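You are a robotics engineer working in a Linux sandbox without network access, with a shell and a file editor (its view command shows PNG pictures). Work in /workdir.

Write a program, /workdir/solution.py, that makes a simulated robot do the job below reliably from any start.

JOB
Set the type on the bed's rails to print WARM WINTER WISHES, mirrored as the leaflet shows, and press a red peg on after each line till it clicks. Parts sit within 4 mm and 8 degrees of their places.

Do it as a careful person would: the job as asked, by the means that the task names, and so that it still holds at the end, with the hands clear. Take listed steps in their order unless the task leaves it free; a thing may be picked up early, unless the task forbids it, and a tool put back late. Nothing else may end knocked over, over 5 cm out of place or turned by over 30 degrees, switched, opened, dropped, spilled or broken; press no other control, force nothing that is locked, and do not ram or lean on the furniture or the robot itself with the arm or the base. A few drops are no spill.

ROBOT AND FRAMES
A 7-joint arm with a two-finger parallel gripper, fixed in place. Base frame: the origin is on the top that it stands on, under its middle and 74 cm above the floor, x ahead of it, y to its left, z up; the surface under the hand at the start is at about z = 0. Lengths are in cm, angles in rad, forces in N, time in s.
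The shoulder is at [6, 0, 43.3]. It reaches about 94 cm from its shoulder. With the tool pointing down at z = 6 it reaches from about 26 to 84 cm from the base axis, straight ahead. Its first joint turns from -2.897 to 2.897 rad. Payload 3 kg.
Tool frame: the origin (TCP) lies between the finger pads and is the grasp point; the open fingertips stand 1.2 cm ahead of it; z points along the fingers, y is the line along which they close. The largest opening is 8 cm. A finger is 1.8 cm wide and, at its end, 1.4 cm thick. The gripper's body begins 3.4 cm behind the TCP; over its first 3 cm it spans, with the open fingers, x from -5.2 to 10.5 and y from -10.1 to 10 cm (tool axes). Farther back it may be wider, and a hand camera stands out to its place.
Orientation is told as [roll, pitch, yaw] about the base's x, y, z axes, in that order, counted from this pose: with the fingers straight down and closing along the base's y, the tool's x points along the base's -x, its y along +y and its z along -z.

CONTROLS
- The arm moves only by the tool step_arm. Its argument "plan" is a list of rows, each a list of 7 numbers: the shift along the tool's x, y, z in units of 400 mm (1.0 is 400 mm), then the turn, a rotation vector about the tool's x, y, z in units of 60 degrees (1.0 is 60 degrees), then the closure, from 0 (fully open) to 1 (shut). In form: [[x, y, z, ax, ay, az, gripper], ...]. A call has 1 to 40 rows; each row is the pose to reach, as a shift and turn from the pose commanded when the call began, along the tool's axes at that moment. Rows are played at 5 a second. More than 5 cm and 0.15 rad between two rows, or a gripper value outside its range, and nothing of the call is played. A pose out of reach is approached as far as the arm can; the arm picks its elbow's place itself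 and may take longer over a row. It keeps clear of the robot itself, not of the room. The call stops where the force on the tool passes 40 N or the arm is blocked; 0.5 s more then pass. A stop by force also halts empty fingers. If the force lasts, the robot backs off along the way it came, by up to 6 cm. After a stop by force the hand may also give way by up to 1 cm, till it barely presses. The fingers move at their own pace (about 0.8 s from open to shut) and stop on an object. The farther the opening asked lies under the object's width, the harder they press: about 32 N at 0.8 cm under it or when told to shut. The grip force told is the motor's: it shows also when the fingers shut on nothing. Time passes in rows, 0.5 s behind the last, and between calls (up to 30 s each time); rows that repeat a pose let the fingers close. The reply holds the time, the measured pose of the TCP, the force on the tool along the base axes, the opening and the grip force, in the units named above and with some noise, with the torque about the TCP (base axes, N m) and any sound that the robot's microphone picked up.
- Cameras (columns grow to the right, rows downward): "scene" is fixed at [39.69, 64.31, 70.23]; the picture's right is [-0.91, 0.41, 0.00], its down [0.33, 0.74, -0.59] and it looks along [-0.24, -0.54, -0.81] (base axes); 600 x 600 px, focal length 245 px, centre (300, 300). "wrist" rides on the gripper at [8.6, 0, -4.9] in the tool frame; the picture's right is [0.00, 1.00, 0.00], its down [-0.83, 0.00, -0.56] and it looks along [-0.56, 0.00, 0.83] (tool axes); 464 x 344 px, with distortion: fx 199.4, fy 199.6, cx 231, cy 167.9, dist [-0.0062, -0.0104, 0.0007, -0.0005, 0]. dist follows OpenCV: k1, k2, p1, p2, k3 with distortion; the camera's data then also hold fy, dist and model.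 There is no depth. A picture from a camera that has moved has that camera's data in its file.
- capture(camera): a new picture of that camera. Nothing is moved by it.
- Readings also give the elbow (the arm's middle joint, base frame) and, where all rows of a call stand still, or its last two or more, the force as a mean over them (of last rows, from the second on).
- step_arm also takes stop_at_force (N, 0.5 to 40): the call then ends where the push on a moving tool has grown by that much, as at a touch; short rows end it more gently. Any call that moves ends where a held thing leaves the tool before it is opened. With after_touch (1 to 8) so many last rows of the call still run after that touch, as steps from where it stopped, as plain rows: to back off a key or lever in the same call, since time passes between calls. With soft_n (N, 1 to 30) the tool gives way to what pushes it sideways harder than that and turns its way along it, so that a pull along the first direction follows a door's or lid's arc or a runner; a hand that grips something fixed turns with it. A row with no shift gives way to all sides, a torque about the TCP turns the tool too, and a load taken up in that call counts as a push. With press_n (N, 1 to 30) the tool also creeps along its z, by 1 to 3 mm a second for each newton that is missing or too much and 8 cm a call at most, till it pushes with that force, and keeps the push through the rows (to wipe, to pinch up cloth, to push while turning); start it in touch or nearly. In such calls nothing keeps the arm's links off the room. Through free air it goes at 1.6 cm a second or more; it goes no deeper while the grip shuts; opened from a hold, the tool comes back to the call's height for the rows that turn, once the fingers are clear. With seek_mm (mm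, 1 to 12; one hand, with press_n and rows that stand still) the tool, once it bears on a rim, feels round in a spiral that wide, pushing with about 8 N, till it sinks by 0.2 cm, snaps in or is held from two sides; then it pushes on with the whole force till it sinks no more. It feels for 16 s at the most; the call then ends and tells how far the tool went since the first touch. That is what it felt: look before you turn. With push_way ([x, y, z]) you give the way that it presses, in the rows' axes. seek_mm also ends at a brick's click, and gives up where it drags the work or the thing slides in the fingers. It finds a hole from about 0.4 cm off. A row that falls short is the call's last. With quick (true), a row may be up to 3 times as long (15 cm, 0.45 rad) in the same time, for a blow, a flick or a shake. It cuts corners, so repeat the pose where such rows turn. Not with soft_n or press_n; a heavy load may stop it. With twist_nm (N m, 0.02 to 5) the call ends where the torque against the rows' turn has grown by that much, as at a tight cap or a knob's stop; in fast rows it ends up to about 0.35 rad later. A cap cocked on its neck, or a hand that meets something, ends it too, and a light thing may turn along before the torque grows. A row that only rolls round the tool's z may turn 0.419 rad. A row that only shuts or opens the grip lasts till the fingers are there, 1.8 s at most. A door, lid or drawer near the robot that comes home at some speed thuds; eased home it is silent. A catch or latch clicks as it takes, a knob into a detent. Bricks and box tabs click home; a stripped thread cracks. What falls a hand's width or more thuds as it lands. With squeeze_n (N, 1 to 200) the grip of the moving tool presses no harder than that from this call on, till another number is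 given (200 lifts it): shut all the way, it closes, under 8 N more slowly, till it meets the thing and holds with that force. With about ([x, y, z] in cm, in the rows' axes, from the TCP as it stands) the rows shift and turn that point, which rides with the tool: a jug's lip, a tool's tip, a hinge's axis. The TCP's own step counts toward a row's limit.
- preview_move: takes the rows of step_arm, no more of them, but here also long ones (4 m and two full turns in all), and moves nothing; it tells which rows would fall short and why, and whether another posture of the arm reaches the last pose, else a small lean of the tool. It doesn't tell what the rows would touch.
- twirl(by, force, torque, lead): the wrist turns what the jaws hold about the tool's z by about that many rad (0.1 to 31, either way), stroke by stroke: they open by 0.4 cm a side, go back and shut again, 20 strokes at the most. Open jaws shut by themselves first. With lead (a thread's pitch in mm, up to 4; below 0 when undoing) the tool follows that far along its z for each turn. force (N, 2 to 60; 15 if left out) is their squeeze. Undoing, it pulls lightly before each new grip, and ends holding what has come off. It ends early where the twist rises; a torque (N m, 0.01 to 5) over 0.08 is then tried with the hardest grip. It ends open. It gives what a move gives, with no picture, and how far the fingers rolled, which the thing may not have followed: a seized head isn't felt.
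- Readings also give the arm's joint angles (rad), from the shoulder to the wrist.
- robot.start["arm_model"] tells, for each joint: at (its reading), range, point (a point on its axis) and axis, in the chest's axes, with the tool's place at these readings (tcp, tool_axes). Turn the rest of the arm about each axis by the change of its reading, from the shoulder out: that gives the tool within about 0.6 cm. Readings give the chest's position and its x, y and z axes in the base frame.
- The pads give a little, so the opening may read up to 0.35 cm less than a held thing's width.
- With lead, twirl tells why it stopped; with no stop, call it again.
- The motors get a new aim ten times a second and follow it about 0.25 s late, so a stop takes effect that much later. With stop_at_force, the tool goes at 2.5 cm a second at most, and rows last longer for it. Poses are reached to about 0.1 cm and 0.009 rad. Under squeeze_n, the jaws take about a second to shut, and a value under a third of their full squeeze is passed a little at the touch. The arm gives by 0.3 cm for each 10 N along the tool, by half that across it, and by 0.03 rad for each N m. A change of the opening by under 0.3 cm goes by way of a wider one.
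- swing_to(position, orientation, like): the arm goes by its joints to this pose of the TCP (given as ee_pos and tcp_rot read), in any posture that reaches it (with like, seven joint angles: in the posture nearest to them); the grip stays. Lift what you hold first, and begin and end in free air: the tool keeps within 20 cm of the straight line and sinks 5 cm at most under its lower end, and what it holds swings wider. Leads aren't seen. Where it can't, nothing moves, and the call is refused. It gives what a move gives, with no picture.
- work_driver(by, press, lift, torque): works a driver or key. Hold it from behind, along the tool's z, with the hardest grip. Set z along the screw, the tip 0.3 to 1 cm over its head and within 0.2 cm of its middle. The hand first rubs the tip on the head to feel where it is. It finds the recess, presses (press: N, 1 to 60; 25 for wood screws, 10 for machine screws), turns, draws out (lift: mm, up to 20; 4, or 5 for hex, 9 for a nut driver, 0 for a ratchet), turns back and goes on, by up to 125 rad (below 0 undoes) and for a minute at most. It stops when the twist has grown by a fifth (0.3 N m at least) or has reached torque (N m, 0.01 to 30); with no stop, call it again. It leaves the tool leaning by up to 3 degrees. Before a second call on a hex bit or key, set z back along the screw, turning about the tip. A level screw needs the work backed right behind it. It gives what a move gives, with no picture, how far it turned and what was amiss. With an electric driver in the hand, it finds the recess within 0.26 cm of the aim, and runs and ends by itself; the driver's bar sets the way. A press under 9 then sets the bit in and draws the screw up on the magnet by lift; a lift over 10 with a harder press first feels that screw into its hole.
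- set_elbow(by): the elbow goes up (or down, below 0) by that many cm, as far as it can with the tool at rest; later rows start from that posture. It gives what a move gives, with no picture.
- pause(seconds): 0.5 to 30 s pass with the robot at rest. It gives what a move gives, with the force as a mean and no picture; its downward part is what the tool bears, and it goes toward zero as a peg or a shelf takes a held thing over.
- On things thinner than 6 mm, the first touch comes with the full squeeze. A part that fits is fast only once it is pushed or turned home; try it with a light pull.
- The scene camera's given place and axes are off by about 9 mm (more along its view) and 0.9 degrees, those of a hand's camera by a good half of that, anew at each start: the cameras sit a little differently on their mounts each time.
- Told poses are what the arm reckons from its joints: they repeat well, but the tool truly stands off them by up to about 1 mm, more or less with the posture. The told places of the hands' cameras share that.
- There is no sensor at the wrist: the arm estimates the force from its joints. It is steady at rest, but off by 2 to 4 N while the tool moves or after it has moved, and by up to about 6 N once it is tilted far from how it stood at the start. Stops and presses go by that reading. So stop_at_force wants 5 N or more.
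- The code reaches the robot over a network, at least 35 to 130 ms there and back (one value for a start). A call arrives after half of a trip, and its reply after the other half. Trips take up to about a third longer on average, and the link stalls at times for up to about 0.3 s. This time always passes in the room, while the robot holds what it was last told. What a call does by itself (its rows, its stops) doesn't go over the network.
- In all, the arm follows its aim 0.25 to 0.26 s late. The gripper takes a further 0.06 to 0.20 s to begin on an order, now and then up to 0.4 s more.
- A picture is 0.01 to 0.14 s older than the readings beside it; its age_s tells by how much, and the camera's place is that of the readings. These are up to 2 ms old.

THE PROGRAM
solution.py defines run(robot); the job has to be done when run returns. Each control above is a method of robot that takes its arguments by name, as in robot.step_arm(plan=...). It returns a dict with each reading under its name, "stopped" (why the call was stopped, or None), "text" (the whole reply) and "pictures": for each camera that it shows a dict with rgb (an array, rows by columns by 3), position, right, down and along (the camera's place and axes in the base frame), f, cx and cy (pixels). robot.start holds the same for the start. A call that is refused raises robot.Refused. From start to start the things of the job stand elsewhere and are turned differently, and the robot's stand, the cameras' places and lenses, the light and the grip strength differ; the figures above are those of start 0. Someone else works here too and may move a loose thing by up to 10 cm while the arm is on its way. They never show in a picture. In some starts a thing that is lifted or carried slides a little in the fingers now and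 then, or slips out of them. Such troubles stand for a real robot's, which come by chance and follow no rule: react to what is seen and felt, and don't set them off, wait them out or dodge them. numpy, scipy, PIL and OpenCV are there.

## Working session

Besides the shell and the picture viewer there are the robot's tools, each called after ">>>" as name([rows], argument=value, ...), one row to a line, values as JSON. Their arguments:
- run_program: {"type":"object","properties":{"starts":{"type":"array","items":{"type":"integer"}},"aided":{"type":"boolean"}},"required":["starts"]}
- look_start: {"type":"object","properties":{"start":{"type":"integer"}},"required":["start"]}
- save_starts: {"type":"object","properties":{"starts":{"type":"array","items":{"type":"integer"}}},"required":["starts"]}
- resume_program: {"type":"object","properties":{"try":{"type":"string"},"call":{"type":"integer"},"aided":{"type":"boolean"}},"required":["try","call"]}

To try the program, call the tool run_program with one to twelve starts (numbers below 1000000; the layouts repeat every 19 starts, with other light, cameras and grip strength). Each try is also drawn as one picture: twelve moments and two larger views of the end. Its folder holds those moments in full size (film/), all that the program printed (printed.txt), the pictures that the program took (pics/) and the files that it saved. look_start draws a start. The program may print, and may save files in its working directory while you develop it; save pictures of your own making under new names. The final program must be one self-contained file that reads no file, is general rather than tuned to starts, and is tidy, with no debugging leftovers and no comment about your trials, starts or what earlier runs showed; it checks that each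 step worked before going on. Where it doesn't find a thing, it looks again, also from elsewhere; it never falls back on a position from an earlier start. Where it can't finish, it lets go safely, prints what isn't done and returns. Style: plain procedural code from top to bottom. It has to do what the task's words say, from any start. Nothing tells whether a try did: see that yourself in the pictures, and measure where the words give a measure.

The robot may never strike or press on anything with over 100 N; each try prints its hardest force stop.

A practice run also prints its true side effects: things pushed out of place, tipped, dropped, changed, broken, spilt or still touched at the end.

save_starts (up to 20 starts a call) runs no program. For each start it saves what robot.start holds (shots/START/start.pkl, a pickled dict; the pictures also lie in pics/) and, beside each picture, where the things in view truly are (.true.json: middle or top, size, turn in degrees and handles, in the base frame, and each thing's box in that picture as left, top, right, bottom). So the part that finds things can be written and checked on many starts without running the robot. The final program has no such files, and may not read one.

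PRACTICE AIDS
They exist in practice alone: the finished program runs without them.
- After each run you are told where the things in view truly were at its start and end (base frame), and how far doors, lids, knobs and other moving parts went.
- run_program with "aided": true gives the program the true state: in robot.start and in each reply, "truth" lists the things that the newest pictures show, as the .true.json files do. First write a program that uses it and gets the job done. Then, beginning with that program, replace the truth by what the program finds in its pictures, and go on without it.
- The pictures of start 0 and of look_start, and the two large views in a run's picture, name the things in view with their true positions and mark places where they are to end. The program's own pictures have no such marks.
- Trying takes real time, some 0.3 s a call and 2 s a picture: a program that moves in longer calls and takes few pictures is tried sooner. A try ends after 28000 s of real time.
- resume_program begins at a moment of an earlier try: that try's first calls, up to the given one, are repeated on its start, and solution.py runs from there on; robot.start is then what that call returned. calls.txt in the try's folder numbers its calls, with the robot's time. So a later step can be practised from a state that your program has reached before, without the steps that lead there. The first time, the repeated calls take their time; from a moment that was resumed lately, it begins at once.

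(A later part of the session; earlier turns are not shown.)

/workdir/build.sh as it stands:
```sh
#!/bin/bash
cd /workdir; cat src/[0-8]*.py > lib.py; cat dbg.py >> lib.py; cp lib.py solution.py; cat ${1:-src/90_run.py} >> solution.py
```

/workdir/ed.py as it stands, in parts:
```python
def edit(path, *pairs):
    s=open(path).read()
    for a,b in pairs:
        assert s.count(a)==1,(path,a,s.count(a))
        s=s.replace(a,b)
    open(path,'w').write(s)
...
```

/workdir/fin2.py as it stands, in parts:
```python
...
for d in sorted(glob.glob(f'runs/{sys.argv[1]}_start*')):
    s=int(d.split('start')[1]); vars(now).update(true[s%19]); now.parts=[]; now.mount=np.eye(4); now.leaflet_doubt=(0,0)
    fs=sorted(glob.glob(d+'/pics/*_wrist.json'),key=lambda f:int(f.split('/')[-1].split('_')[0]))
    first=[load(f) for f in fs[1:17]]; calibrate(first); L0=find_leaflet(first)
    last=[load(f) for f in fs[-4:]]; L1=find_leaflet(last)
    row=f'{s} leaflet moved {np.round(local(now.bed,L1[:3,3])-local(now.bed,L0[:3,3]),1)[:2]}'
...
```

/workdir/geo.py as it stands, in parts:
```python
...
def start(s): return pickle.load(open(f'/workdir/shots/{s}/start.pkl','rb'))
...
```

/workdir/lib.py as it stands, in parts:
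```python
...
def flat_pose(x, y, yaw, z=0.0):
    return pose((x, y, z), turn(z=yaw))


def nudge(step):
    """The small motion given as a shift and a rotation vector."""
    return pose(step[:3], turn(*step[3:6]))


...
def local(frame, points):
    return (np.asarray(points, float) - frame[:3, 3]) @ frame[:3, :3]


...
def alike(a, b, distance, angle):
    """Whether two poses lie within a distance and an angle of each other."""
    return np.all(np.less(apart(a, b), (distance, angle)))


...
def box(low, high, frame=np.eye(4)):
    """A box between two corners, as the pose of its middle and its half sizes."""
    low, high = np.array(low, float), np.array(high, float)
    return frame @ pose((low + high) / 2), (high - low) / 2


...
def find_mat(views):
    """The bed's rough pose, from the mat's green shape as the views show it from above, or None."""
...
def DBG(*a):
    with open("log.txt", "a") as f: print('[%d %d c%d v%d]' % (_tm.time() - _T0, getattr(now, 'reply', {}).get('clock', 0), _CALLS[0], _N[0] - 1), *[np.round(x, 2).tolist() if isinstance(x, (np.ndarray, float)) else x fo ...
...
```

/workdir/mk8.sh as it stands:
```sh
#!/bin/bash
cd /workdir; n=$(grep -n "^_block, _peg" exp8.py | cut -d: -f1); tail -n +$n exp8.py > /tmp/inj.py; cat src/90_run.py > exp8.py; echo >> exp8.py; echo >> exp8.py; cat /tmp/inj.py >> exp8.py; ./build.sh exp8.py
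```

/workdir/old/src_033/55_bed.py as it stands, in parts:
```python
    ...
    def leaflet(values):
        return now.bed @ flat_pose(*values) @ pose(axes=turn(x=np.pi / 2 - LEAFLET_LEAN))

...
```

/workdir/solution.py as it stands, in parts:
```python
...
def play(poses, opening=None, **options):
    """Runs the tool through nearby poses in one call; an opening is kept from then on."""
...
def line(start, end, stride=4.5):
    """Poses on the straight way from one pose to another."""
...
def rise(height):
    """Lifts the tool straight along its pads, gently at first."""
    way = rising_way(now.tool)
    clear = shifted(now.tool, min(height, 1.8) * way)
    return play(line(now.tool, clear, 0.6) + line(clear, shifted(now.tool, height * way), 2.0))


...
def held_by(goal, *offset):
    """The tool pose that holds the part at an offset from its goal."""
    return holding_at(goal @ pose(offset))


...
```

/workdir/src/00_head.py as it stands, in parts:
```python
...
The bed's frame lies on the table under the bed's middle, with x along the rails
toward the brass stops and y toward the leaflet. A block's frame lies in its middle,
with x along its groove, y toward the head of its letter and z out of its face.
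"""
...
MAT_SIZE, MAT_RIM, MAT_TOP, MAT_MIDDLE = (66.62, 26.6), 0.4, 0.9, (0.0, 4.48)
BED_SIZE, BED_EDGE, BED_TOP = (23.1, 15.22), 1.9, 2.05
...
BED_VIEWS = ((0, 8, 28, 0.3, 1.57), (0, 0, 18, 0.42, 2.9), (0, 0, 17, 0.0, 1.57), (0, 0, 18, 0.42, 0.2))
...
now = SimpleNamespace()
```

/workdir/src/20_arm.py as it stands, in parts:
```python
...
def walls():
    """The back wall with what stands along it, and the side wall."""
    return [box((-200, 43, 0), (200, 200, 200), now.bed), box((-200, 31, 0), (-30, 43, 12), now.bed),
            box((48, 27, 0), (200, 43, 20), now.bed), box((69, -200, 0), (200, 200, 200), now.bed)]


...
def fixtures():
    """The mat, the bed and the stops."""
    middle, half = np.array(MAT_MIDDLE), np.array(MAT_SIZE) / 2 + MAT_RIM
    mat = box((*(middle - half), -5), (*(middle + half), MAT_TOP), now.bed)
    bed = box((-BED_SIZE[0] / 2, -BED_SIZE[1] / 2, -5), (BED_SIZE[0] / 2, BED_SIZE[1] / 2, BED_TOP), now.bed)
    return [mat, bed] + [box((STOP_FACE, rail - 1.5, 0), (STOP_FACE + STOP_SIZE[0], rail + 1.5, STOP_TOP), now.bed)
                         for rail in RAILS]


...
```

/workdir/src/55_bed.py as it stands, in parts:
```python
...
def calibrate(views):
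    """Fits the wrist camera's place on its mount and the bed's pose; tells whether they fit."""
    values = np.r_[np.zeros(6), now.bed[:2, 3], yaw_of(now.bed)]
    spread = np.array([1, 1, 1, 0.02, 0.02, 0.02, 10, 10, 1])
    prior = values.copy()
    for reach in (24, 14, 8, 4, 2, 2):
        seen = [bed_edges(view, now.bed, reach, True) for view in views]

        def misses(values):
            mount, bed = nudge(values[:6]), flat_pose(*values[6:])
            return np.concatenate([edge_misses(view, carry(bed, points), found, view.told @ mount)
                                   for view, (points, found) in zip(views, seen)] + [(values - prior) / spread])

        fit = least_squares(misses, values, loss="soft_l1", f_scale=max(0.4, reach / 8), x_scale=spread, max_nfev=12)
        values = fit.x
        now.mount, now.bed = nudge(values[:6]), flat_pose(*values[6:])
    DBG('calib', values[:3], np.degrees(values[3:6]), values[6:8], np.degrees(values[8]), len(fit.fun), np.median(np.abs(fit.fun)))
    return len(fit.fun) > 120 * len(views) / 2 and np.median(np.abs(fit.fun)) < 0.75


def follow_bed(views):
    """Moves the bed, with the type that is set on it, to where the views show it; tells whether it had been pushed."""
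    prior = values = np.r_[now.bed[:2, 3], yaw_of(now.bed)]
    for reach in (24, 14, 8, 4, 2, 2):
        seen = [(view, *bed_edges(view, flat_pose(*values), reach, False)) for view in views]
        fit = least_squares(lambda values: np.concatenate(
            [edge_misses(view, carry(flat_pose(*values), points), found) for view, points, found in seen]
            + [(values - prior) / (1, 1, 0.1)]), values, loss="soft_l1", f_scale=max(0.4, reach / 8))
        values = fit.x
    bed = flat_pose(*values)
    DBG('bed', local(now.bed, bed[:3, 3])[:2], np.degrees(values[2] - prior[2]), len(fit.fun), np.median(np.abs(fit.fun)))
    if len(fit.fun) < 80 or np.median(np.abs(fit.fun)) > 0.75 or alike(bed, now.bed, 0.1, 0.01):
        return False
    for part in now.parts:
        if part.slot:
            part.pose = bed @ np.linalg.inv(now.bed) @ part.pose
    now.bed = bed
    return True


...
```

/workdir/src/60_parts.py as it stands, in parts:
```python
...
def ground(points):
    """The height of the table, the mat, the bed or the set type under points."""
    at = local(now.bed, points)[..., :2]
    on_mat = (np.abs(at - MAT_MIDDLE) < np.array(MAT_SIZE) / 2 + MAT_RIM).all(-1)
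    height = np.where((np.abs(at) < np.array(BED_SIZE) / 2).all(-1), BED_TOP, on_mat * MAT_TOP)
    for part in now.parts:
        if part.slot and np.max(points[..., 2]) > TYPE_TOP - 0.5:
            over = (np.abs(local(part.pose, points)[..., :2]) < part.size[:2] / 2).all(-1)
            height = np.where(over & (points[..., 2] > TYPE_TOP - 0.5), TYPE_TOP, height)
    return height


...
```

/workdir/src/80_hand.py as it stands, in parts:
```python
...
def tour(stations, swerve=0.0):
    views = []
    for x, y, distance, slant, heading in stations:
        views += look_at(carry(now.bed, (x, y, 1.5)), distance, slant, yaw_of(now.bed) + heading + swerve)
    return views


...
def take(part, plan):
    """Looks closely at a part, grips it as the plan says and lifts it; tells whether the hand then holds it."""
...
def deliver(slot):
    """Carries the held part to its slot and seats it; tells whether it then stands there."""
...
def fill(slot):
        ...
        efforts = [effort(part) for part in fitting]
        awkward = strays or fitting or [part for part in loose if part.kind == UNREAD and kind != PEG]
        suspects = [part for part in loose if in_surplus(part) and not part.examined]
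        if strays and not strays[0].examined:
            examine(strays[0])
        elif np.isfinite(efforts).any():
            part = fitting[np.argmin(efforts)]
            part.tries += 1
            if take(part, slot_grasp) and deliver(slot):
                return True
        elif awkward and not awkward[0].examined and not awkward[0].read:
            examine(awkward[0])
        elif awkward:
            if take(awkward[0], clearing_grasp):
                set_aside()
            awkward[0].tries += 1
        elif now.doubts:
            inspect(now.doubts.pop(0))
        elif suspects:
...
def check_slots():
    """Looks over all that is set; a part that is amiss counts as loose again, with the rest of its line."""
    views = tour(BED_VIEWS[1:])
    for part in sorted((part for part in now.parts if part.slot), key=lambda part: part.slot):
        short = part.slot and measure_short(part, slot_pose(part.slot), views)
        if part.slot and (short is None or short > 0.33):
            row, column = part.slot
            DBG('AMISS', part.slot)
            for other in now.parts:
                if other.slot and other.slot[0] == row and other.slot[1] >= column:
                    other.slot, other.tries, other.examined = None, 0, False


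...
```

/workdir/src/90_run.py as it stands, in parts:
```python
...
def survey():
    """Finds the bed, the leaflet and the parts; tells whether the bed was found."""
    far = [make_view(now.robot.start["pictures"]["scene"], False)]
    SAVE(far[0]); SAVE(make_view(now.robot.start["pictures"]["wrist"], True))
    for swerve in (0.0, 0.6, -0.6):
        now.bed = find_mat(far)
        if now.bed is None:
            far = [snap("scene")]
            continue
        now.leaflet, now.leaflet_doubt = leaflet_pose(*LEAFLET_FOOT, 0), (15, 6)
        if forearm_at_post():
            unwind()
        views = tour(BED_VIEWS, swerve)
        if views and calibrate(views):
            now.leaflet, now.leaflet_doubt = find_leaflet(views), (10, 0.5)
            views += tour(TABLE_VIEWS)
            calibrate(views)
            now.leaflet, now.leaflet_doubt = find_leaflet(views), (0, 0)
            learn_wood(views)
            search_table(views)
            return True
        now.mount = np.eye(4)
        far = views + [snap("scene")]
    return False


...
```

```bash
cd /workdir && python3 - <<'E'
from ed import *
edit('src/00_head.py',
('''toward the brass stops and y toward the leaflet. A block's frame lies in its middle,
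with x along its groove, y toward the head of its letter and z out of its face.''',
'''toward the brass stops and y toward the leaflet; the mat's frame is the bed's as it
was first found. A block's frame lies in its middle, with x along its groove,
y toward the head of its letter and z out of its face.'''))
edit('src/20_arm.py',
('''    return [box((-200, 43, 0), (200, 200, 200), now.bed), box((-200, 31, 0), (-30, 43, 12), now.bed),
            box((48, 27, 0), (200, 43, 20), now.bed), box((69, -200, 0), (200, 200, 200), now.bed)]''',
'''    return [box((-200, 43, 0), (200, 200, 200), now.mat), box((-200, 31, 0), (-30, 43, 12), now.mat),
            box((48, 27, 0), (200, 43, 20), now.mat), box((69, -200, 0), (200, 200, 200), now.mat)]'''),
('''(*(middle + half), MAT_TOP), now.bed)''','''(*(middle + half), MAT_TOP), now.mat)'''))
edit('src/60_parts.py',
('''    at = local(now.bed, points)[..., :2]
    on_mat = (np.abs(at - MAT_MIDDLE) < np.array(MAT_SIZE) / 2 + MAT_RIM).all(-1)
    height = np.where((np.abs(at) < np.array(BED_SIZE) / 2).all(-1), BED_TOP, on_mat * MAT_TOP)
''','''    on_mat = (np.abs(local(now.mat, points)[..., :2] - MAT_MIDDLE) < np.array(MAT_SIZE) / 2 + MAT_RIM).all(-1)
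    on_bed = (np.abs(local(now.bed, points)[..., :2]) < np.array(BED_SIZE) / 2).all(-1)
    height = np.where(on_bed, BED_TOP, on_mat * MAT_TOP)
'''))
edit('src/55_bed.py',
('''        now.mount, now.bed = nudge(values[:6]), flat_pose(*values[6:])
''','''        now.mount = nudge(values[:6])
        now.mat = now.bed = flat_pose(*values[6:])
'''),
('''    """Moves the bed, with the type that is set on it, to where the views show it; tells whether it had been pushed."""''',
 '''    """Updates the poses of the bed and of the type that is set, if the views show that the bed has been pushed."""'''),
('''    if len(fit.fun) < 80 or np.median(np.abs(fit.fun)) > 0.75 or alike(bed, now.bed, 0.1, 0.01):
        return False
    for part in now.parts:
        if part.slot:
            part.pose = bed @ np.linalg.inv(now.bed) @ part.pose
    now.bed = bed
    return True
''','''    if len(fit.fun) > 80 and np.median(np.abs(fit.fun)) < 0.75 and not alike(bed, now.bed, 0.1, 0.01):
        for part in now.parts:
            if part.slot:
                part.pose = bed @ np.linalg.inv(now.bed) @ part.pose
        now.bed = bed
'''))
edit('src/90_run.py',('''        now.bed = find_mat(far)''','''        now.mat = now.bed = find_mat(far)'''))
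edit('src/80_hand.py',
('''            if take(part, slot_grasp) and deliver(slot):
                return True
''','''            if take(part, slot_grasp):
                if deliver(slot):
                    return True
                follow_bed(tour(BED_VIEWS[1:]))
'''),
('''    views = tour(BED_VIEWS[1:])
''','''    views = tour(BED_VIEWS[1:])
    follow_bed(views)
'''))
E
cat mk8.sh; grep -n "def judged" -A42 src/60_parts.py; grep -n "def identify" -A50 src/60_parts.py
```

```text
#!/bin/bash
cd /workdir; n=$(grep -n "^_block, _peg" exp8.py | cut -d: -f1); tail -n +$n exp8.py > /tmp/inj.py; cat src/90_run.py > exp8.py; echo >> exp8.py; echo >> exp8.py; cat /tmp/inj.py >> exp8.py; ./build.sh exp8.py
402:def judged(part, views):
403-    """Fits a guess to the views and weighs its edges, its colours and its letter together."""
404-    fit_part(part, views)
405-    if part.kind == PEG:
406-        part.read = find_hole(part, views)
407-        part.worth = np.sqrt(part.score) * peg_colours(part, views)
408-    else:
409-        part.read = ink_match(part, views) if part.kind in GLYPHS else 0.0
410-        part.worth = part.score * block_colours(part, views) * (part.read + 0.3 if part.kind in GLYPHS else 1.0)
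411-    part.worth *= 0.7 if floats(part) else 1.0
412-    return part
413-
414-
415-def belief_in(part):
416-    """A guess's worth, lessened for the kinds of guess that fit many things."""
417-    lying_peg = part.kind == PEG and abs(part.pose[2, 2]) < 0.7
418-    return part.worth * (0.7 if part.kind == UNREAD else 0.87 if lying_peg else 1.0)
419-
420-
421-def nearest_views(spot, views, count=4):
422-    near = [view for view in views if sees(view, spot, 42)]
423-    return sorted(near, key=lambda view: np.linalg.norm(camera_of(view)[:3, 3] - spot))[:count]
424-
425-
426-def resting_planes(spot):
427-    """The level planes near a spot, and the slopes that lean there on an edge of the mat or the bed."""
428-    levels = [pose((*spot[:2], level)) for level in np.unique(ground(spot + grid((-1.6, 0, 1.6), (-1.6, 0, 1.6), [0])))]
429-    slopes = []
430-    for frame, half in fixtures()[:2]:
431-        at = local(frame, spot)
432-        for axis in (0, 1):
433-            if abs(abs(at[axis]) - half[axis]) < 2.8 and abs(at[1 - axis]) < half[1 - axis] + 1.5:
434-                outward = np.eye(3)[axis] * np.sign(at[axis])
435-                edge = np.where(np.abs(outward + UP) > 0, (outward + UP) * half, at)
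436-                slopes += [frame @ pose(edge, turn(*np.cross(UP, outward) * tilt)) for tilt in (0.32, 0.41, 0.5)]
437-    return levels, slopes
438-
439-
440-def behind_spot(plane, spot, view, height):
441-    """The plane's frame moved along it, under the point at that height over it which the view sees at the spot."""
442-    eye, at = local(plane, camera_of(view)[:3, 3]), local(plane, spot)
443-    return plane @ pose(eye + (at - eye) * (eye[2] - height) / (eye[2] - at[2]) - height * UP)
444-
452:def identify(spot, views, hints=(), thorough=False):
453-    """The part that best explains what the views show at a spot, or None.
454-
455-    Hints are guesses to try as well; a thorough search also tries parts that lie askew.
456-    """
457-    views = nearest_views(spot, views)
458-    if not views:
459-        return None
460-    levels, slopes = ([behind_spot(plane, spot, views[0], 1.7) for plane in planes] for planes in resting_planes(spot))
461-    rests = [np.eye(3), turn(y=np.pi / 2), turn(x=np.pi / 2), turn(x=np.pi)]
462-    face, tried, thorough = pose(UP * BLOCK_HEIGHT), [], thorough and len(views) > 1
463-
464-    def weigh(guesses):
465-        fitted = [judged(guess, views) for guess in guesses if not clashes(guess)]
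466-        tried.extend(part for part in fitted if not clashes(part))
467-        return max(tried, key=belief_in, default=None)
468-
469-    def read_letters(faces, count):
470-        best = weigh([part for plane in faces for part in letter_guesses([plane], views, count)])
471-        turns = LOOKALIKE_TURNS.get(best.kind, ()) if best else ()
472-        return weigh([new_part(best.kind, best.pose @ flat_pose(0, 0, by)) for by in turns])
473-
474-    weigh([fit_part(copy_at(hint, hint.pose), views, (5, 4)) for hint in hints])
475-    around = spot + grid((-0.8, 0, 0.8), (-0.8, 0, 0.8), [0])
476-    if np.mean([sample(hue(view, RED), project(view, around)) for view in views[:2]], 0).max() > 0.55:
477-        upright, lying = ([new_part(PEG, pose(axes=axes))] for axes in rests[:2])
478-        best = weigh([part for plane in levels + slopes for part in shape_guesses([plane], views, upright, 1)]
479-                     + shape_guesses(levels, views, lying, 3)
480-                     + (tumbled_guesses(spot, views, upright[0], 6) if thorough else []))
481-        if best and best.kind == PEG and best.worth > 0.6:
482-            return best
483-    best = read_letters([plane @ face for plane in levels + slopes], 2)
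484-    if best and best.kind in GLYPHS and best.read > 0.85 and best.worth > (0.8 if thorough else 0.65):
485-        return best
486-    leans = [levels[0] @ pose(UP * 1.7, turn(z=heading) @ turn(y=0.4)) @ pose(UP * 1.1)
487-             for heading in np.arange(8) * np.pi / 4]
488-    blocks = [new_part(UNREAD, pose(axes=axes), width) for axes in rests for width in (1.3, 2.0, 2.4, 3.0)]
489-    best = weigh(letter_guesses(leans, views, 4) + shape_guesses(levels, views, blocks, 12))
490-    if not thorough or best and best.kind == UNREAD and best.worth > 0.7:
491-        return best
492-    weigh([new_part(UNREAD, guess.pose @ pose(axes=flip), width) for widths in ((1.3,), (2.2, 2.0, 2.4), (2.73, 3.0))
493-           for guess in tumbled_guesses(spot, views, new_part(UNREAD, np.eye(4), widths[0]), 8)
494-           for width, flip in product(widths, rests[::3])])
495-    boxes = distinct([(part.worth, part) for part in tried if part.kind == UNREAD], 4)
496-    return read_letters([part.pose @ pose(UP * BLOCK_HEIGHT / 2) for part in boxes], 2)
497-
498-
499-def lively_spots(views, middle, reach):
500-    """Places near a point where the views show corners in the colours of parts that no known part explains."""
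501-    xs, ys = (np.arange(-far, far, 0.4) + at for at, far in zip(local(now.bed, middle), reach))
502-    spots = carry(now.bed, grid(xs, ys, [0]))
```

```bash
cd /workdir && n=$(grep -n "^_block, _peg" exp8.py | cut -d: -f1); tail -n +$n exp8.py; cat sd.py | head -30; cat sl.py | head -20; cat sm.py | head -30
```

```text
_block, _peg, _done = seat_block, seat_peg, set()
_rng = [None]
def _drop(goal):
    if _rng[0] is None: _rng[0] = np.random.default_rng(int(abs(now.robot.start['ee_pos'][0] * 100)))
    r = _rng[0]; key = tuple(goal[:3, 3].round(0))
    if key in _done or r.random() > 0.55:
        _done.add(key); return False
    _done.add(key)
    mode = r.random()
    t = r.uniform(0, 0.5)
    offset = (-0.35 - 6.6 * t, -4 * t, 3.4) if mode < 0.5 else (-0.35, 0, r.uniform(1.3, 3.4)) if mode < 0.8 else (r.uniform(-1, 3), r.uniform(-1, 4), 3.6)
    play(line(now.tool, held_by(goal, *offset)))
    DBG('DROP', now.held.kind, np.array(offset))
    play([now.tool], now.reply['gripper_width'] + 0.8); play([now.tool], 0.0)
    return True
def seat_block(goal, back):
    return False if _drop(goal) else _block(goal, back)
def seat_peg(goal):
    return False if _drop(goal) else _peg(goal)
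import sys,glob
for run in sorted(glob.glob('runs/%s_*'%sys.argv[1])):
    out=[]
    for l in open(run+'/log.txt'):
        h,t=l.strip().split('] ',1); w=t.split(); c=h.split()[2]
        if w[0]=='DROP': out.append('\n  %s %s%s:'%(c,w[1],''.join(w[2:])))
        elif w[0] in('MISSED','AMISS','UNSUITED','REFUSED','elbow'): out.append(w[0])
        elif w[0]=='scan': out.append('s'+w[2])
        elif w[0]=='aside': out.append('A')
        elif w[0]=='again' and (len(w)<5 or float(w[4])<0.5): out.append('lo')
        elif w[0]=='STOP' and 'changed by' not in t and 'sank' not in t and 'left the' not in t: out.append('STOP')
    print(run[5:],' '.join(out)[:1500],'\n  ->',open(run+'/printed.txt').read()[:40].replace('\n',' '))
import sys,re
run,a,b=sys.argv[1],int(sys.argv[2]),int(sys.argv[3]); skip=sys.argv[4].split(',') if len(sys.argv)>4 else ['travel']
for l in open('runs/%s/log.txt'%run.replace('_','_start')):
    h,t=l.strip().split('] ',1); c=int(h.split()[2][1:])
    if a<=c<=b and t.split()[0] not in skip and 'changed by as' not in t: print(*h.split()[2:],t.replace(', ',',')[:130])
import sys,glob,re,os
for d in sorted(glob.glob('runs/%s*'%sys.argv[1]),key=lambda d:int(d.split('start')[1])):
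    L=open(d+'/log.txt').read().split('\n'); n=lambda k:sum(k in l for l in L)
    print('==',d[5:],L[-2].split(']')[0]+']','fills',n("'fill'"),'aside',n('] aside'),'lost',n('LOST'),'seek',n('] sought'),'snap',n('HEARD snap'),'scan',n('] scan'),'|',open(d+'/printed.txt').read().strip().replace('\n',' ')[:40])
    for l in L:
        t=l.split('] ',1)[-1]; w=t.split()
        f=[float(x) for x in re.findall(r'-?\d+\.?\d*(?:e-?\d+)?',t)]
        bad=False
        if not w: continue
        if w[0]=='STOP': bad=not ('changed by as much' in t or 'it sank' in t) or not ('HEARD None' in t or 'HEARD snap' in t)
        elif w[0]=='again': bad=len(w)<4 or w[1]!=w[2] and w[1]!='?' or f[1]<0.6 or max(map(abs,f[3:6]))>0.8
        elif w[0]=='placed': bad=f[-1]==0 and (f[0]<0.55 or max(map(abs,f[2:5]))>0.2)
        elif w[0]=='travel': bad=f[1]<-0.5
        elif w[0]=='shut': bad=not -0.25<f[0]-f[1]<0.1
        elif w[0]=='grip': bad=f[0]<0.42 or max(map(abs,f[1:4]))>0.25 or abs(f[5])>4
        elif w[0] in ('CHECK','before','down','slid','sought','aside','calib','leaflet'): bad=False
        else: bad=True
        if bad and len(sys.argv)<3: print('  ',l[:170])
```

```bash
cd /workdir && cat src/90_run.py > exp10.py && cat >> exp10.py <<'E'


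_block, _n = seat_block, [0]
def seat_block(goal, back):
    _n[0] += 1
    at = 7 + int(abs(now.robot.start['ee_pos'][0] * 100)) % 3 * 2
    if _n[0] != at:
        return _block(goal, back)
    play(line(now.tool, held_by(goal, -7, -4, 3.4)))
    DBG('DROP', now.held.kind, np.array([0.0]))
    play([now.tool], now.reply['gripper_width'] + 0.8); play([now.tool], 0.0)
    play(line(now.tool, held_by(goal, -back, 0, 3.4)))
    play(line(now.tool, held_by(goal, -back, 0, 0.4), 1.0))
    play([now.tool] * 3, 7.0)
    rise(4.0)
    play([now.tool], 0.0)
    return False
E
./build.sh exp10.py; python3 -c "import ast;ast.parse(open('solution.py').read())"
```

```text
(no output)
```

>>> run_program(starts=[727,728,713,716])

```text
start 727: the program ran to its end; ended at 1434 s after 816 calls; force stops 0; side effects: none; picture: runs/038_start727/film.png
truly, at the start (base frame, cm): letter w block middle [66.5, 14.8, 2.1], turned 130.0 degrees; letter a block middle [45.2, 28.7, 1.1], turned 130.0 degrees; letter r block middle [35.1, 19.7, 1.2], turned -39.0 degrees; letter m block middle [32.0, -12.4, 2.1], turned 161.0 degrees; snowflake block middle [29.9, -36.3, 1.2], turned -38.0 degrees; letter w block middle [15.6, -18.1, 1.7], turned 120.0 degrees; letter i block middle [17.9, -22.5, 0.7], turned 35.0 degrees; letter n block middle [62.2, 23.3, 2.1], turned 26.0 degrees; letter t block middle [28.6, 23.4, 1.2], turned -80.0 degrees; letter e block middle [29.9, -17.6, 2.1], turned -29.0 degrees; letter r block middle [63.1, 7.0, 2.1], turned 4.0 degrees; letter w block middle [28.6, -26.0, 2.1], turned -83.0 degrees; letter i block middle [59.9, 40.4, 1.2], turned -112.0 degrees; letter s block middle [21.1, -15.7, 2.1], turned -26.0 degrees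; letter h block middle [45.1, -3.8, 2.1], turned -56.0 degrees; letter e block middle [54.9, -5.2, 2.1], turned -79.0 degrees
truly, at the end (base frame, cm): letter w block middle [37.2, 2.3, 3.2], turned -136.0 degrees; letter a block middle [42.5, 0.8, 3.2], turned -136.0 degrees; letter r block middle [44.7, 9.6, 3.2], turned -136.0 degrees; letter m block middle [45.7, 3.8, 3.2], turned -136.0 degrees; snowflake block middle [47.6, 5.6, 3.2], turned -137.0 degrees; letter w block middle [33.9, 5.9, 3.2], turned -136.0 degrees; letter i block middle [35.5, 7.4, 3.2], turned -136.0 degrees; letter n block middle [40.0, 4.9, 3.2], turned 44.0 degrees; letter t block middle [41.6, 6.5, 3.2], turned -136.0 degrees; letter e block middle [43.1, 8.0, 3.2], turned -136.0 degrees; letter r block middle [44.1, 2.2, 3.2], turned -136.0 degrees; letter w block middle [40.7, -1.1, 3.2], turned -136.0 degrees; letter i block middle [38.8, 3.8, 3.2], turned -136.0 degrees; letter s block middle [36.7, 8.6, 3.2], turned -136.0 degrees; letter h block middle [38.2, 10.0, 3.2], turned -136.0 degrees; letter e block middle [39.6, 11.3, 3.2], turned -136.0 degrees
A part slipped out of the fingers; looking for it.
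A part slipped out of the fingers; looking for it.
A part slipped out of the fingers; looking for it.
A part slipped out of the fingers; looking for it.
A part slipped out of the fingers; looking for it.

start 728: the program ran to its end; ended at 1074 s after 667 calls; force stops 0; side effects: none; picture: runs/038_start728/film.png
truly, at the start (base frame, cm): letter w block middle [21.7, 72.1, 1.2], turned -43.0 degrees; letter a block middle [45.7, 49.0, 1.1], turned -125.0 degrees; letter r block middle [24.1, 60.4, 2.1], turned -44.0 degrees; letter m block middle [39.4, -6.4, 1.8], turned 30.0 degrees; snowflake block middle [25.8, 12.0, 2.1], turned -85.0 degrees; letter w block middle [35.1, 41.0, 2.1], turned -178.0 degrees; letter i block middle [34.0, -5.3, 2.1], turned 85.0 degrees; letter n block middle [34.7, 58.8, 2.1], turned -37.0 degrees; letter t block middle [35.7, 35.5, 2.1], turned 39.0 degrees; letter e block middle [40.1, 16.7, 2.1], turned 63.0 degrees; letter r block middle [11.0, 39.1, 1.2], turned -138.0 degrees; letter w block middle [42.0, 10.8, 2.1], turned -51.0 degrees; letter i block middle [25.3, 65.9, 1.2], turned 95.0 degrees; letter s block middle [40.0, 2.3, 2.1], turned 104.0 degrees; letter h block middle [21.3, 7.1, 2.1], turned 79.0 degrees; letter e block middle [39.1, 22.8, 2.1], turned -178.0 degrees
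truly, at the end (base frame, cm): letter w block middle [29.5, 23.1, 3.2], turned -91.0 degrees; letter a block middle [29.6, 25.8, 3.2], turned -91.0 degrees; letter r block middle [24.8, 33.3, 3.2], turned -91.0 degrees; letter m block middle [29.6, 30.2, 3.2], turned -91.0 degrees; snowflake block middle [29.6, 32.7, 3.2], turned -91.0 degrees; letter w block middle [24.6, 23.0, 3.2], turned -91.0 degrees; letter i block middle [19.9, 25.4, 3.2], turned -91.0 degrees; letter n block middle [24.7, 26.9, 3.2], turned 89.0 degrees; letter t block middle [24.8, 29.1, 3.2], turned -91.0 degrees; letter e block middle [20.0, 31.2, 3.2], turned -91.0 degrees; letter r block middle [29.5, 27.9, 3.2], turned -91.0 degrees; letter w block middle [19.8, 23.2, 3.2], turned -91.0 degrees; letter i block middle [24.7, 25.2, 3.2], turned 89.0 degrees; letter s block middle [19.9, 27.1, 3.2], turned -91.0 degrees; letter h block middle [20.0, 29.2, 3.2], turned -91.0 degrees; letter e block middle [24.8, 31.2, 3.2], turned -91.0 degrees
A part slipped out of the fingers; looking for it.

start 713: the program ran to its end; ended at 1476 s after 961 calls; force stops 1, the hardest at 40 N; side effects: none; picture: runs/038_start713/film.png
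truly, at the start (base frame, cm): letter w block middle [40.7, 37.7, 1.2], turned 98.0 degrees; letter a block middle [63.9, 35.1, 2.1], turned 52.0 degrees; letter r block middle [58.5, 38.7, 2.1], turned 78.0 degrees; letter m block middle [43.3, -6.7, 2.1], turned 138.0 degrees; snowflake block middle [46.1, -2.6, 2.1], turned 172.0 degrees; letter w block middle [25.8, 0.5, 2.1], turned -53.0 degrees; letter i block middle [27.4, -15.5, 1.7], turned 154.0 degrees; letter n block middle [54.2, 33.5, 2.1], turned -73.0 degrees; letter t block middle [67.8, 24.7, 2.1], turned -31.0 degrees; letter e block middle [36.3, 0.8, 2.1], turned 79.0 degrees; letter r block middle [59.7, 48.7, 1.1], turned 134.0 degrees; letter w block middle [64.1, 11.1, 2.1], turned -149.0 degrees; letter i block middle [75.8, 31.2, 2.1], turned -8.0 degrees; letter s block middle [57.7, 1.3, 1.1], turned -57.0 degrees; letter h block middle [24.7, -7.0, 2.1], turned -88.0 degrees; letter e block middle [77.2, 24.8, 2.1], turned -91.0 degrees
truly, at the end (base frame, cm): letter w block middle [44.5, 9.5, 3.2], turned -134.0 degrees; letter a block middle [46.3, 11.4, 3.2], turned -134.0 degrees; letter r block middle [47.8, 12.9, 3.2], turned -134.0 degrees; letter m block middle [49.3, 14.5, 3.2], turned -134.0 degrees; snowflake block middle [51.2, 16.4, 3.2], turned -135.0 degrees; letter w block middle [41.0, 12.6, 3.2], turned -134.0 degrees; letter i block middle [42.4, 14.3, 3.2], turned -134.0 degrees; letter n block middle [43.6, 15.5, 3.2], turned 46.0 degrees; letter t block middle [45.1, 17.1, 3.2], turned -134.0 degrees; letter e block middle [46.6, 18.6, 3.2], turned -134.0 degrees; letter r block middle [48.1, 20.0, 3.2], turned -134.0 degrees; letter w block middle [37.5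, 16.1, 3.2], turned -134.0 degrees; letter i block middle [39.0, 17.6, 3.2], turned 46.0 degrees; letter s block middle [44.5, 23.3, 3.2], turned -134.0 degrees; letter h block middle [41.7, 20.4, 3.2], turned -134.0 degrees; letter e block middle [43.0, 21.8, 3.2], turned -134.0 degrees
A part slipped out of the fingers; looking for it.
A part slipped out of the fingers; looking for it.
A part slipped out of the fingers; looking for it.
A part slipped out of the fingers; looking for it.
A part slipped out of the fingers; looking for it.

start 716: the program ran to its end; ended at 1340 s after 818 calls; force stops 0; side effects: none; picture: runs/038_start716/film.png
truly, at the start (base frame, cm): letter w block middle [13.0, 74.0, 1.2], turned 117.0 degrees; letter a block middle [46.6, 47.6, 1.1], turned 20.0 degrees; letter r block middle [30.6, 75.3, 2.1], turned -35.0 degrees; letter m block middle [37.5, 17.2, 2.1], turned 74.0 degrees; snowflake block middle [37.8, 9.6, 2.1], turned -165.0 degrees; letter w block middle [37.4, 47.2, 2.1], turned 46.0 degrees; letter i block middle [32.9, 3.0, 1.2], turned 159.0 degrees; letter n block middle [39.5, 59.9, 2.1], turned -92.0 degrees; letter t block middle [8.1, 34.9, 1.2], turned 113.0 degrees; letter e block middle [22.5, 13.7, 2.1], turned 94.0 degrees; letter r block middle [8.2, 47.4, 1.2], turned -176.0 degrees; letter w block middle [22.0, 5.6, 1.2], turned 155.0 degrees; letter i block middle [44.2, 56.5, 1.2], turned -164.0 degrees; letter s block middle [23.1, 22.1, 2.1], turned 102.0 degrees; letter h block middle [29.9, 9.8, 2.1], turned 65.0 degrees; letter e block middle [12.6, 60.1, 1.2], turned 74.0 degrees
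truly, at the end (base frame, cm): letter w block middle [25.2, 37.8, 3.2], turned -89.0 degrees; letter a block middle [29.9, 40.7, 3.2], turned -89.0 degrees; letter r block middle [24.9, 48.1, 3.2], turned -89.0 degrees; letter m block middle [29.8, 45.1, 3.2], turned -89.0 degrees; snowflake block middle [29.7, 47.9, 3.2], turned 91.0 degrees; letter w block middle [30.0, 38.1, 3.2], turned -89.0 degrees; letter i block middle [20.3, 40.0, 3.2], turned 91.0 degrees; letter n block middle [25.0, 41.7, 3.2], turned 91.0 degrees; letter t block middle [25.0, 43.9, 3.2], turned -89.0 degrees; letter e block middle [20.2, 45.8, 3.2], turned -89.0 degrees; letter r block middle [29.8, 42.9, 3.2], turned -89.0 degrees; letter w block middle [20.3, 37.8, 3.2], turned -89.0 degrees; letter i block middle [25.0, 40.0, 3.2], turned 91.0 degrees; letter s block middle [20.3, 41.7, 3.2], turned -89.0 degrees; letter h block middle [20.3, 43.8, 3.2], turned -89.0 degrees; letter e block middle [25.0, 46.0, 3.2], turned -89.0 degrees
A part slipped out of the fingers; looking for it.
```

```bash
cd /workdir && export OMP_NUM_THREADS=1 OPENBLAS_NUM_THREADS=1; ./build.sh; cp solution.py dbgsol.py; python3 final.py; grep -c "DBG\|_block, _n" solution.py; ls runs | tail -6; python3 sd.py 038; for d in runs/038_*; do echo == $d; grep -h "\] bed\|LOW\|DROP\|LOST\|AMISS\|MISSED\|UNSUITED" $d/log.txt | cut -c1-110; grep STOP $d/log.txt | grep -v "changed by as\|it sank" | cut -c1-150; done
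```

```text
unused top ['run']
2097 lines; 0 over 120; max 120
0
037_start736
037_start738
038_start713
038_start716
038_start727
038_start728
038_start713 s20 s20 A A A 
  c227 I[0.0]: s20 A s20 elbow elbow A A A s20 A A A A A s21 lo s20 AMISS A A STOP A 
  -> A part slipped out of the fingers; looki
038_start716 s20 A A A 
  c255 I[0.0]: s20 A A A A A lo A AMISS A A A lo s20 
  -> A part slipped out of the fingers; looki
038_start727 s20 A s20 A lo A s20 s20 A 
  c367 R[0.0]: s20 s21 A A A A A AMISS lo s20 A s20 
  -> A part slipped out of the fingers; looki
038_start728 s20 A A A 
  c288 R[0.0]: s20 A A A A A AMISS A 
  -> A part slipped out of the fingers; looki
== runs/038_start713
[196 122 c79 v24] LOST R [-6.62, 0.8, 7.96]
[221 139 c90 v29] bed [0.05, -0.01] -0.04 272 0.25
[550 340 c227 v58] DROP I [0.0]
[562 350 c234 v58] LOST I [2.76, -0.09, 8.42]
[598 373 c245 v63] bed [0.07, 0.36] 0.83 249 0.25
[677 422 c276 v72] LOST I [-4.33, -11.05, 6.61]
[702 439 c288 v77] bed [0.01, 0.01] 0.03 241 0.36
[1159 740 c492 v117] LOST W [5.06, -4.87, 5.61]
[1185 760 c505 v122] bed [0.01, 0.0] 0.05 224 0.32
[1576 1021 c664 v161] LOST H [-7.76, -8.81, 7.91]
[1596 1038 c675 v166] bed [0.04, -0.0] 0.1 206 0.24
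[1748 1151 c747 v183] bed [0.02, -0.01] 0.1 202 0.27
[1756 1157 c751 v185] AMISS (0, 1)
[2054 1369 c897 v224] bed [0.02, 0.01] 0.09 181 0.37
[2206 1471 c959 v236] bed [0.03, 0.0] 0.07 187 0.33
[677 418 c276 v72] STOP step_arm stopped in row 15: the held thing left the tool; the commanded pose is | HEARD None
[1576 1019 c664 v161] STOP step_arm stopped in row 6: the held thing left the tool; the commanded pose is  | HEARD None
[1856 1231 c802 v203] STOP step_arm stopped in row 1: the force on the tool passed its limit at 40 N (the  | HEARD None
== runs/038_start716
[695 422 c255 v61] DROP I [0.0]
[710 432 c262 v61] LOST I [2.5, 0.02, 8.37]
[741 454 c273 v66] bed [0.16, 0.55] 0.79 242 0.4
[1538 967 c596 v132] bed [0.0, 0.04] 0.03 170 0.34
[1547 973 c600 v134] AMISS (0, 1)
[1880 1219 c749 v173] bed [-0.0, 0.02] 0.01 171 0.41
[2061 1336 c816 v188] bed [0.02, 0.01] 0.09 174 0.4
== runs/038_start727
[262 163 c83 v28] LOST ? [-16.95, -16.3, 5.24]
[434 267 c137 v45] LOST A [-13.67, -8.14, 7.01]
[454 282 c148 v50] bed [-0.0, -0.03] -0.06 288 0.49
[623 385 c214 v60] LOST * [-11.2, 0.85, 7.87]
[648 402 c225 v65] bed [0.08, -0.03] -0.19 253 0.52
[1008 623 c367 v92] DROP R [0.0]
[1021 634 c374 v92] LOST R [-5.19, 0.05, 8.57]
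[1053 656 c384 v97] bed [-0.01, 0.25] -1.27 224 0.37
[1105 689 c396 v101] LOST ? [-4.38, 7.12, 8.06]
[1734 1124 c658 v153] bed [0.01, 0.01] 0.09 144 0.35
[1743 1130 c662 v155] AMISS (0, 4)
[1839 1199 c696 v166] bed [0.01, -0.0] 0.09 145 0.46
[2080 1323 c752 v180] bed [-0.0, 0.01] 0.07 144 0.42
[2229 1429 c814 v192] bed [0.05, 0.02] 0.07 126 0.5
[262 159 c83 v28] STOP step_arm stopped in row 13: the held thing left the tool; the commanded pose is | HEARD None
[434 264 c137 v45] STOP step_arm stopped in row 9: the held thing left the tool; the commanded pose is  | HEARD None
[1105 687 c396 v101] STOP step_arm stopped in row 5: the held thing left the tool; the commanded pose is  | HEARD None
== runs/038_start728
[760 445 c288 v67] DROP R [0.0]
[777 456 c295 v67] LOST R [-4.85, -0.11, 8.47]
[805 476 c305 v72] bed [-0.08, 0.25] -1.04 235 0.32
[1395 854 c542 v123] bed [0.0, 0.04] 0.06 176 0.29
[1403 860 c546 v125] AMISS (0, 4)
[1498 928 c580 v134] bed [0.02, 0.04] 0.06 174 0.33
[1707 1070 c665 v151] bed [0.0, 0.03] 0.05 163 0.29
```

```bash
cd /workdir && export OMP_NUM_THREADS=1 OPENBLAS_NUM_THREADS=1; python3 sl.py 038_713 745 830 none | cut -c1-170; grep "c802" runs/038_start713/log.txt; cat fin.py
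```

```text
c745 v182 travel 0 1.8 45
c747 v183 bed [0.02,-0.01] 0.1 202 0.27
c747 v183 placed W 1.04 0.96 [-0.06,-0.05,-0.0] [0.06,-0.08,-0.01] 0.0
c747 v183 placed A -0.01 -0.33 [0.04,-0.07,0.0] [0.0,-0.03,-4.92] 0.0
c747 v183 placed A -0.0 -0.32 [-0.13,0.05,0.0] [0.01,0.08,2.35] 0.0
c747 v183 placed A -0.02 -0.36 [0.25,0.06,-0.0] [0.02,0.01,-16.03] 0.0
c747 v183 placed A 0.0 -0.3 [-0.47,-0.02,0.0] [-0.01,0.01,1.26] 0.5
c747 v183 placed A -0.01 -0.33 [-0.54,0.07,-0.0] [0.06,-0.02,0.35] 0.5
c747 v183 placed A 0.02 -0.19 [-0.31,0.18,0.0] [0.09,0.02,-0.72] 0.5
c747 v183 placed A 0.07 0.02 [-0.95,0.0,-0.0] [-0.03,0.0,2.99] 1.0
c747 v183 placed A 0.08 0.06 [-0.96,0.09,0.0] [0.02,-0.0,-1.57] 1.0
c747 v183 placed A 0.14 0.21 [-1.22,0.15,0.0] [0.02,-0.02,11.02] 1.0
c747 v183 placed A 0.15 0.13 [-1.61,-0.04,0.0] [-0.02,-0.03,-2.56] 1.5
c747 v183 placed A 0.12 0.06 [-1.55,0.04,-0.0] [0.14,0.05,0.03] 1.5
c747 v183 placed A 0.12 0.11 [-1.48,-0.01,0.0] [0.02,0.03,-3.94] 1.5
c747 v183 placed A 0.38 0.46 [-2.16,-0.02,0.0] [-0.01,0.0,0.34] 2.0
c747 v183 placed A 0.39 0.51 [-2.13,0.05,-0.0] [0.23,-0.02,0.27] 2.0
c747 v183 placed A 0.35 0.52 [-1.98,0.01,-0.0] [0.13,-0.03,-1.25] 2.0
c747 v183 placed A 0.36 0.39 [-2.27,-0.02,0.0] [-0.01,0.07,0.39] 2.5
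c747 v183 placed A 0.14 0.04 [-2.54,0.04,-0.0] [0.14,0.05,-0.3] 2.5
c747 v183 placed A 0.34 0.33 [-2.37,0.02,-0.0] [0.18,0.05,0.66] 2.5
c747 v183 travel 0 1.8 24
c749 v184 travel 0 1.8 40
c751 v185 placed A 0.01 -0.24 [-0.01,0.1,0.0] [0.02,-0.01,-6.47] 0.0
c751 v185 placed A -0.01 -0.33 [0.02,-0.09,0.0] [0.01,-0.04,-3.37] 0.0
c751 v185 placed A 0.03 -0.17 [-0.5,0.01,0.0] [0.01,0.01,-6.46] 0.5
c751 v185 placed A -0.0 -0.31 [-0.55,0.13,-0.0] [-0.05,0.01,6.35] 0.5
c751 v185 placed A 0.06 -0.05 [-0.9,0.04,0.0] [0.02,0.02,-1.84] 1.0
c751 v185 placed A 0.05 0.03 [-0.97,0.07,-0.0] [-0.0,0.0,0.36] 1.0
c751 v185 placed A 0.1 0.05 [-1.51,0.07,0.0] [-0.13,0.14,0.65] 1.5
c751 v185 placed A 0.11 0.04 [-1.53,0.04,-0.0] [0.03,0.01,-1.91] 1.5
c751 v185 placed A 0.35 0.46 [-2.2,0.07,-0.0] [-0.03,0.01,-0.11] 2.0
c751 v185 placed A 0.46 0.49 [-2.16,0.05,-0.0] [0.2,-0.01,-0.3] 2.0
c751 v185 placed A 0.28 0.3 [-2.37,0.07,-0.0] [-0.04,-0.01,0.19] 2.5
c751 v185 placed A 0.21 0.15 [-2.45,0.05,-0.0] [0.06,-0.03,0.46] 2.5
c751 v185 AMISS (0,1)
c751 v185 placed W 1.09 0.96 [0.09,0.05,0.0] [0.07,0.05,0.12] 0.0
c751 v185 placed I 1.15 0.97 [0.11,0.06,-0.0] [-0.04,-0.07,0.39] 0.0
c751 v185 placed N 1.09 0.97 [0.07,-0.02,-0.0] [-0.01,-0.02,0.21] 0.0
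c751 v185 placed T 1.1 0.97 [0.09,-0.03,-0.0] [-0.01,-0.05,0.3] 0.0
c751 v185 placed E 1.08 0.96 [0.1,-0.02,-0.0] [-0.04,-0.07,0.48] 0.0
c751 v185 placed R 1.16 0.97 [0.05,0.01,-0.0] [0.18,-0.02,0.43] 0.0
c751 v185 placed W 1.06 0.96 [0.02,0.03,-0.0] [0.13,-0.01,-0.11] 0.0
c751 v185 placed I 0.96 0.98 [0.05,0.05,-0.0] [0.13,0.06,0.3] 0.0
c751 v185 placed S 0.89 0.97 [0.05,0.04,-0.0] [0.09,0.07,-1.86] 0.0
c751 v185 placed H 1.1 0.97 [0.02,0.0,-0.0] [-0.01,-0.08,0.03] 0.0
c751 v185 placed E 1.14 0.95 [0.08,-0.06,-0.0] [-0.02,0.08,-0.39] 0.0
c751 v185 placed S 0.9 0.96 [0.05,-0.02,-0.0] [0.02,-0.0,-1.6] 0.0
c751 v185 CHECK ('fill',(0,1),'A')
c751 v185 travel 0 1.8 17
c753 v186 travel 0 1.8 23
c755 v187 travel 0 1.8 34
c757 v188 again * * 2.73 1.06 0.99 [-0.0,-0.07,-0.01] tilt 0.11
c757 v188 CHECK ('fill',(0,1),'A')
c757 v188 travel 0 1.8 31
c759 v189 again * * 2.73 1.06 0.99 [0.0,-0.01,-0.0] tilt 0.02
c759 v189 travel 0 0.55 8
c762 v189 shut 2.92 3.0 1.54 0.42 [-0.5,0.7,0.5]
c764 v190 grip * 0.68 [-0.0,-0.06,0.02] [-0.27,-0.26,0.02] 2.92
c764 v190 aside [-3.98,-14.06,2.12] 0.37 0.0
c764 v190 travel 2 -0.09 24
c766 v191 grip * 0.66 [-0.01,0.03,-0.01] [-0.01,0.19,0.07] 2.92
c771 v192 again * * 2.73 1.1 0.97 [-0.01,-0.11,0.03] tilt 0.1
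c771 v192 CHECK ('fill',(0,1),'A')
c771 v192 travel 0 0.94 19
c773 v193 travel 0 1.8 42
c775 v194 travel 0 1.8 40
c777 v195 again M M 2.32 0.94 0.98 [0.04,-0.05,-0.01] tilt 0.47
c777 v195 CHECK ('fill',(0,1),'A')
c777 v195 travel 0 1.8 13
c779 v196 again M M 2.32 0.96 0.98 [0.0,0.01,-0.0] tilt 0.57
c779 v196 travel 0 0.54 12
c782 v196 shut 2.92 3.0 1.57 0.44 [-0.2,2.5,-0.1]
c784 v197 grip M 0.74 [-0.09,0.08,0.03] [0.11,0.24,0.03] 2.92
c784 v197 aside [-12.03,-14.09,2.15] 0.27 0.0
c784 v197 travel 2 0.37 30
c786 v198 grip M 0.79 [0.01,-0.0,-0.01] [-0.01,-0.02,0.05] 2.92
c791 v199 again M M 2.32 0.97 0.96 [0.04,-0.01,0.05] tilt 0.18
c791 v199 CHECK ('fill',(0,1),'A')
c791 v199 travel 0 1.8 25
c793 v200 travel 0 1.8 28
c795 v201 travel 0 1.8 30
c797 v202 again R R 2.12 0.99 0.98 [0.0,0.01,-0.01] tilt 0.2
c797 v202 CHECK ('fill',(0,1),'A')
c797 v202 travel 0 1.8 13
c799 v203 again R R 2.12 0.98 0.98 [-0.01,-0.0,-0.0] tilt 0.06
c799 v203 travel 0 1.21 2
c802 v203 STOP step_arm stopped in row 1: the force on the tool passed its limit at 40 N (the  | HEARD None
c802 v203 shut 3.0 3.0 2.0 23.09 [1.0,-2.0,4.1]
c804 v204 grip R 0.32 [0.0,-0.05,-0.13] [-0.04,0.06,-0.01] 2.96
c804 v204 aside [16.0,11.95,3.65] 0.07 0.0
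c804 v204 travel 2 0.01 24
c806 v205 grip R 0.51 [-0.04,0.0,0.16] [0.06,0.26,-0.14] 2.88
c811 v206 again R R 2.12 1.15 0.97 [0.02,-0.08,0.0] tilt 0.13
c811 v206 CHECK ('fill',(0,1),'A')
c811 v206 travel 0 1.8 19
c813 v207 travel 0 1.8 42
c815 v208 travel 0 1.8 38
c817 v209 again A A 2.22 1.06 0.97 [1.14,-1.03,0.25] tilt 12.69
c817 v209 CHECK ('fill',(0,1),'A')
c817 v209 travel 0 1.8 58
c821 v210 again A A 2.22 1.03 0.98 [-0.0,0.0,-0.0] tilt 12.74
c821 v210 travel 0 0.68 2
c824 v210 shut 2.94 3.0 0.02 12.72 [0.5,-0.8,0.5]
c825 v210 travel 0 0.8 16
c826 v210 travel 0 0.13 14
c828 v211 grip A 0.6 [0.04,-0.07,-0.17] [0.04,0.56,-0.14] 2.94
c828 v211 travel 0 0.0 8
[1856 1231 c802 v203] STOP step_arm stopped in row 1: the force on the tool passed its limit at 40 N (the  | HEARD None
[1856 1232 c802 v203] shut 3.0 3.0 2.0 23.09 [1.0, -2.0, 4.1]
from off import *
# final look of each run: the bed from the last views
ims=[]
for run in sorted(glob.glob('runs/%s_*'%sys.argv[1])):
    v=load(run)[-1]; restore(v); im=rect(v,now.bed@pose((0,0,4.3)),19,15,0.07)[0][:,:,::-1]
    im=np.clip(im*(200/max(np.percentile(im,97),40)),0,255).astype(np.uint8).copy(); cv2.putText(im,run[14:],(3,14),0,0.5,(0,255,255),1); ims.append(im)
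n=min(5,len(ims))
while len(ims)%n: ims.append(0*ims[0])
cv2.imwrite('a.png',np.vstack([np.hstack(ims[k:k+n]) for k in range(0,len(ims),n)]))
```

```bash
cd /workdir && export OMP_NUM_THREADS=1 OPENBLAS_NUM_THREADS=1; sed -i 's/now.parts=\[\]; now.mount=np.eye(4);/now.parts=[]; now.mat=now.bed; now.mount=np.eye(4);/' fin2.py; sed -i 's/    last=\[load(f) for f in fs\[-4:\]\]; L1=find_leaflet(last)/    last=[load(f) for f in fs[-4:]]; L1=find_leaflet(last); follow_bed(last)/' fin2.py; timeout 500 python3 fin2.py 038; grep -c "HEARD snap" runs/038_*/log.txt
```

```text
713 leaflet moved [-0.2  0.2] o [ 0.04  0.01 -0.  ] o [ 0.04  0.02 -0.01] o [ 0.04  0.03 -0.01] S [-0.04  0.04  0.  ] S [0.08 0.01 0.  ]
716 leaflet moved [0.5 0.4] o [ 0.05  0.01 -0.  ] o [ 0.06 -0.01 -0.01] o [ 0.04 -0.01 -0.01] S [-0.    0.05  0.  ] S [ 0.08  0.01 -0.  ]
727 leaflet moved [-0.3  0.3] o [ 0.05  0.05 -0.  ] o [ 0.01  0.03 -0.01] o [ 0.04 -0.04 -0.01] S [-0.05 -0.01  0.  ] S [-0.05 -0.03 -0.01]
728 leaflet moved [0.6 0.3] o [ 0.06  0.01 -0.01] o [ 0.05 -0.   -0.01] o [ 0.03 -0.02 -0.01] S [ 0.02 -0.03 -0.  ] S [ 0.05 -0.05 -0.  ]
runs/038_start713/log.txt:3
runs/038_start716/log.txt:3
runs/038_start727/log.txt:3
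runs/038_start728/log.txt:3
```

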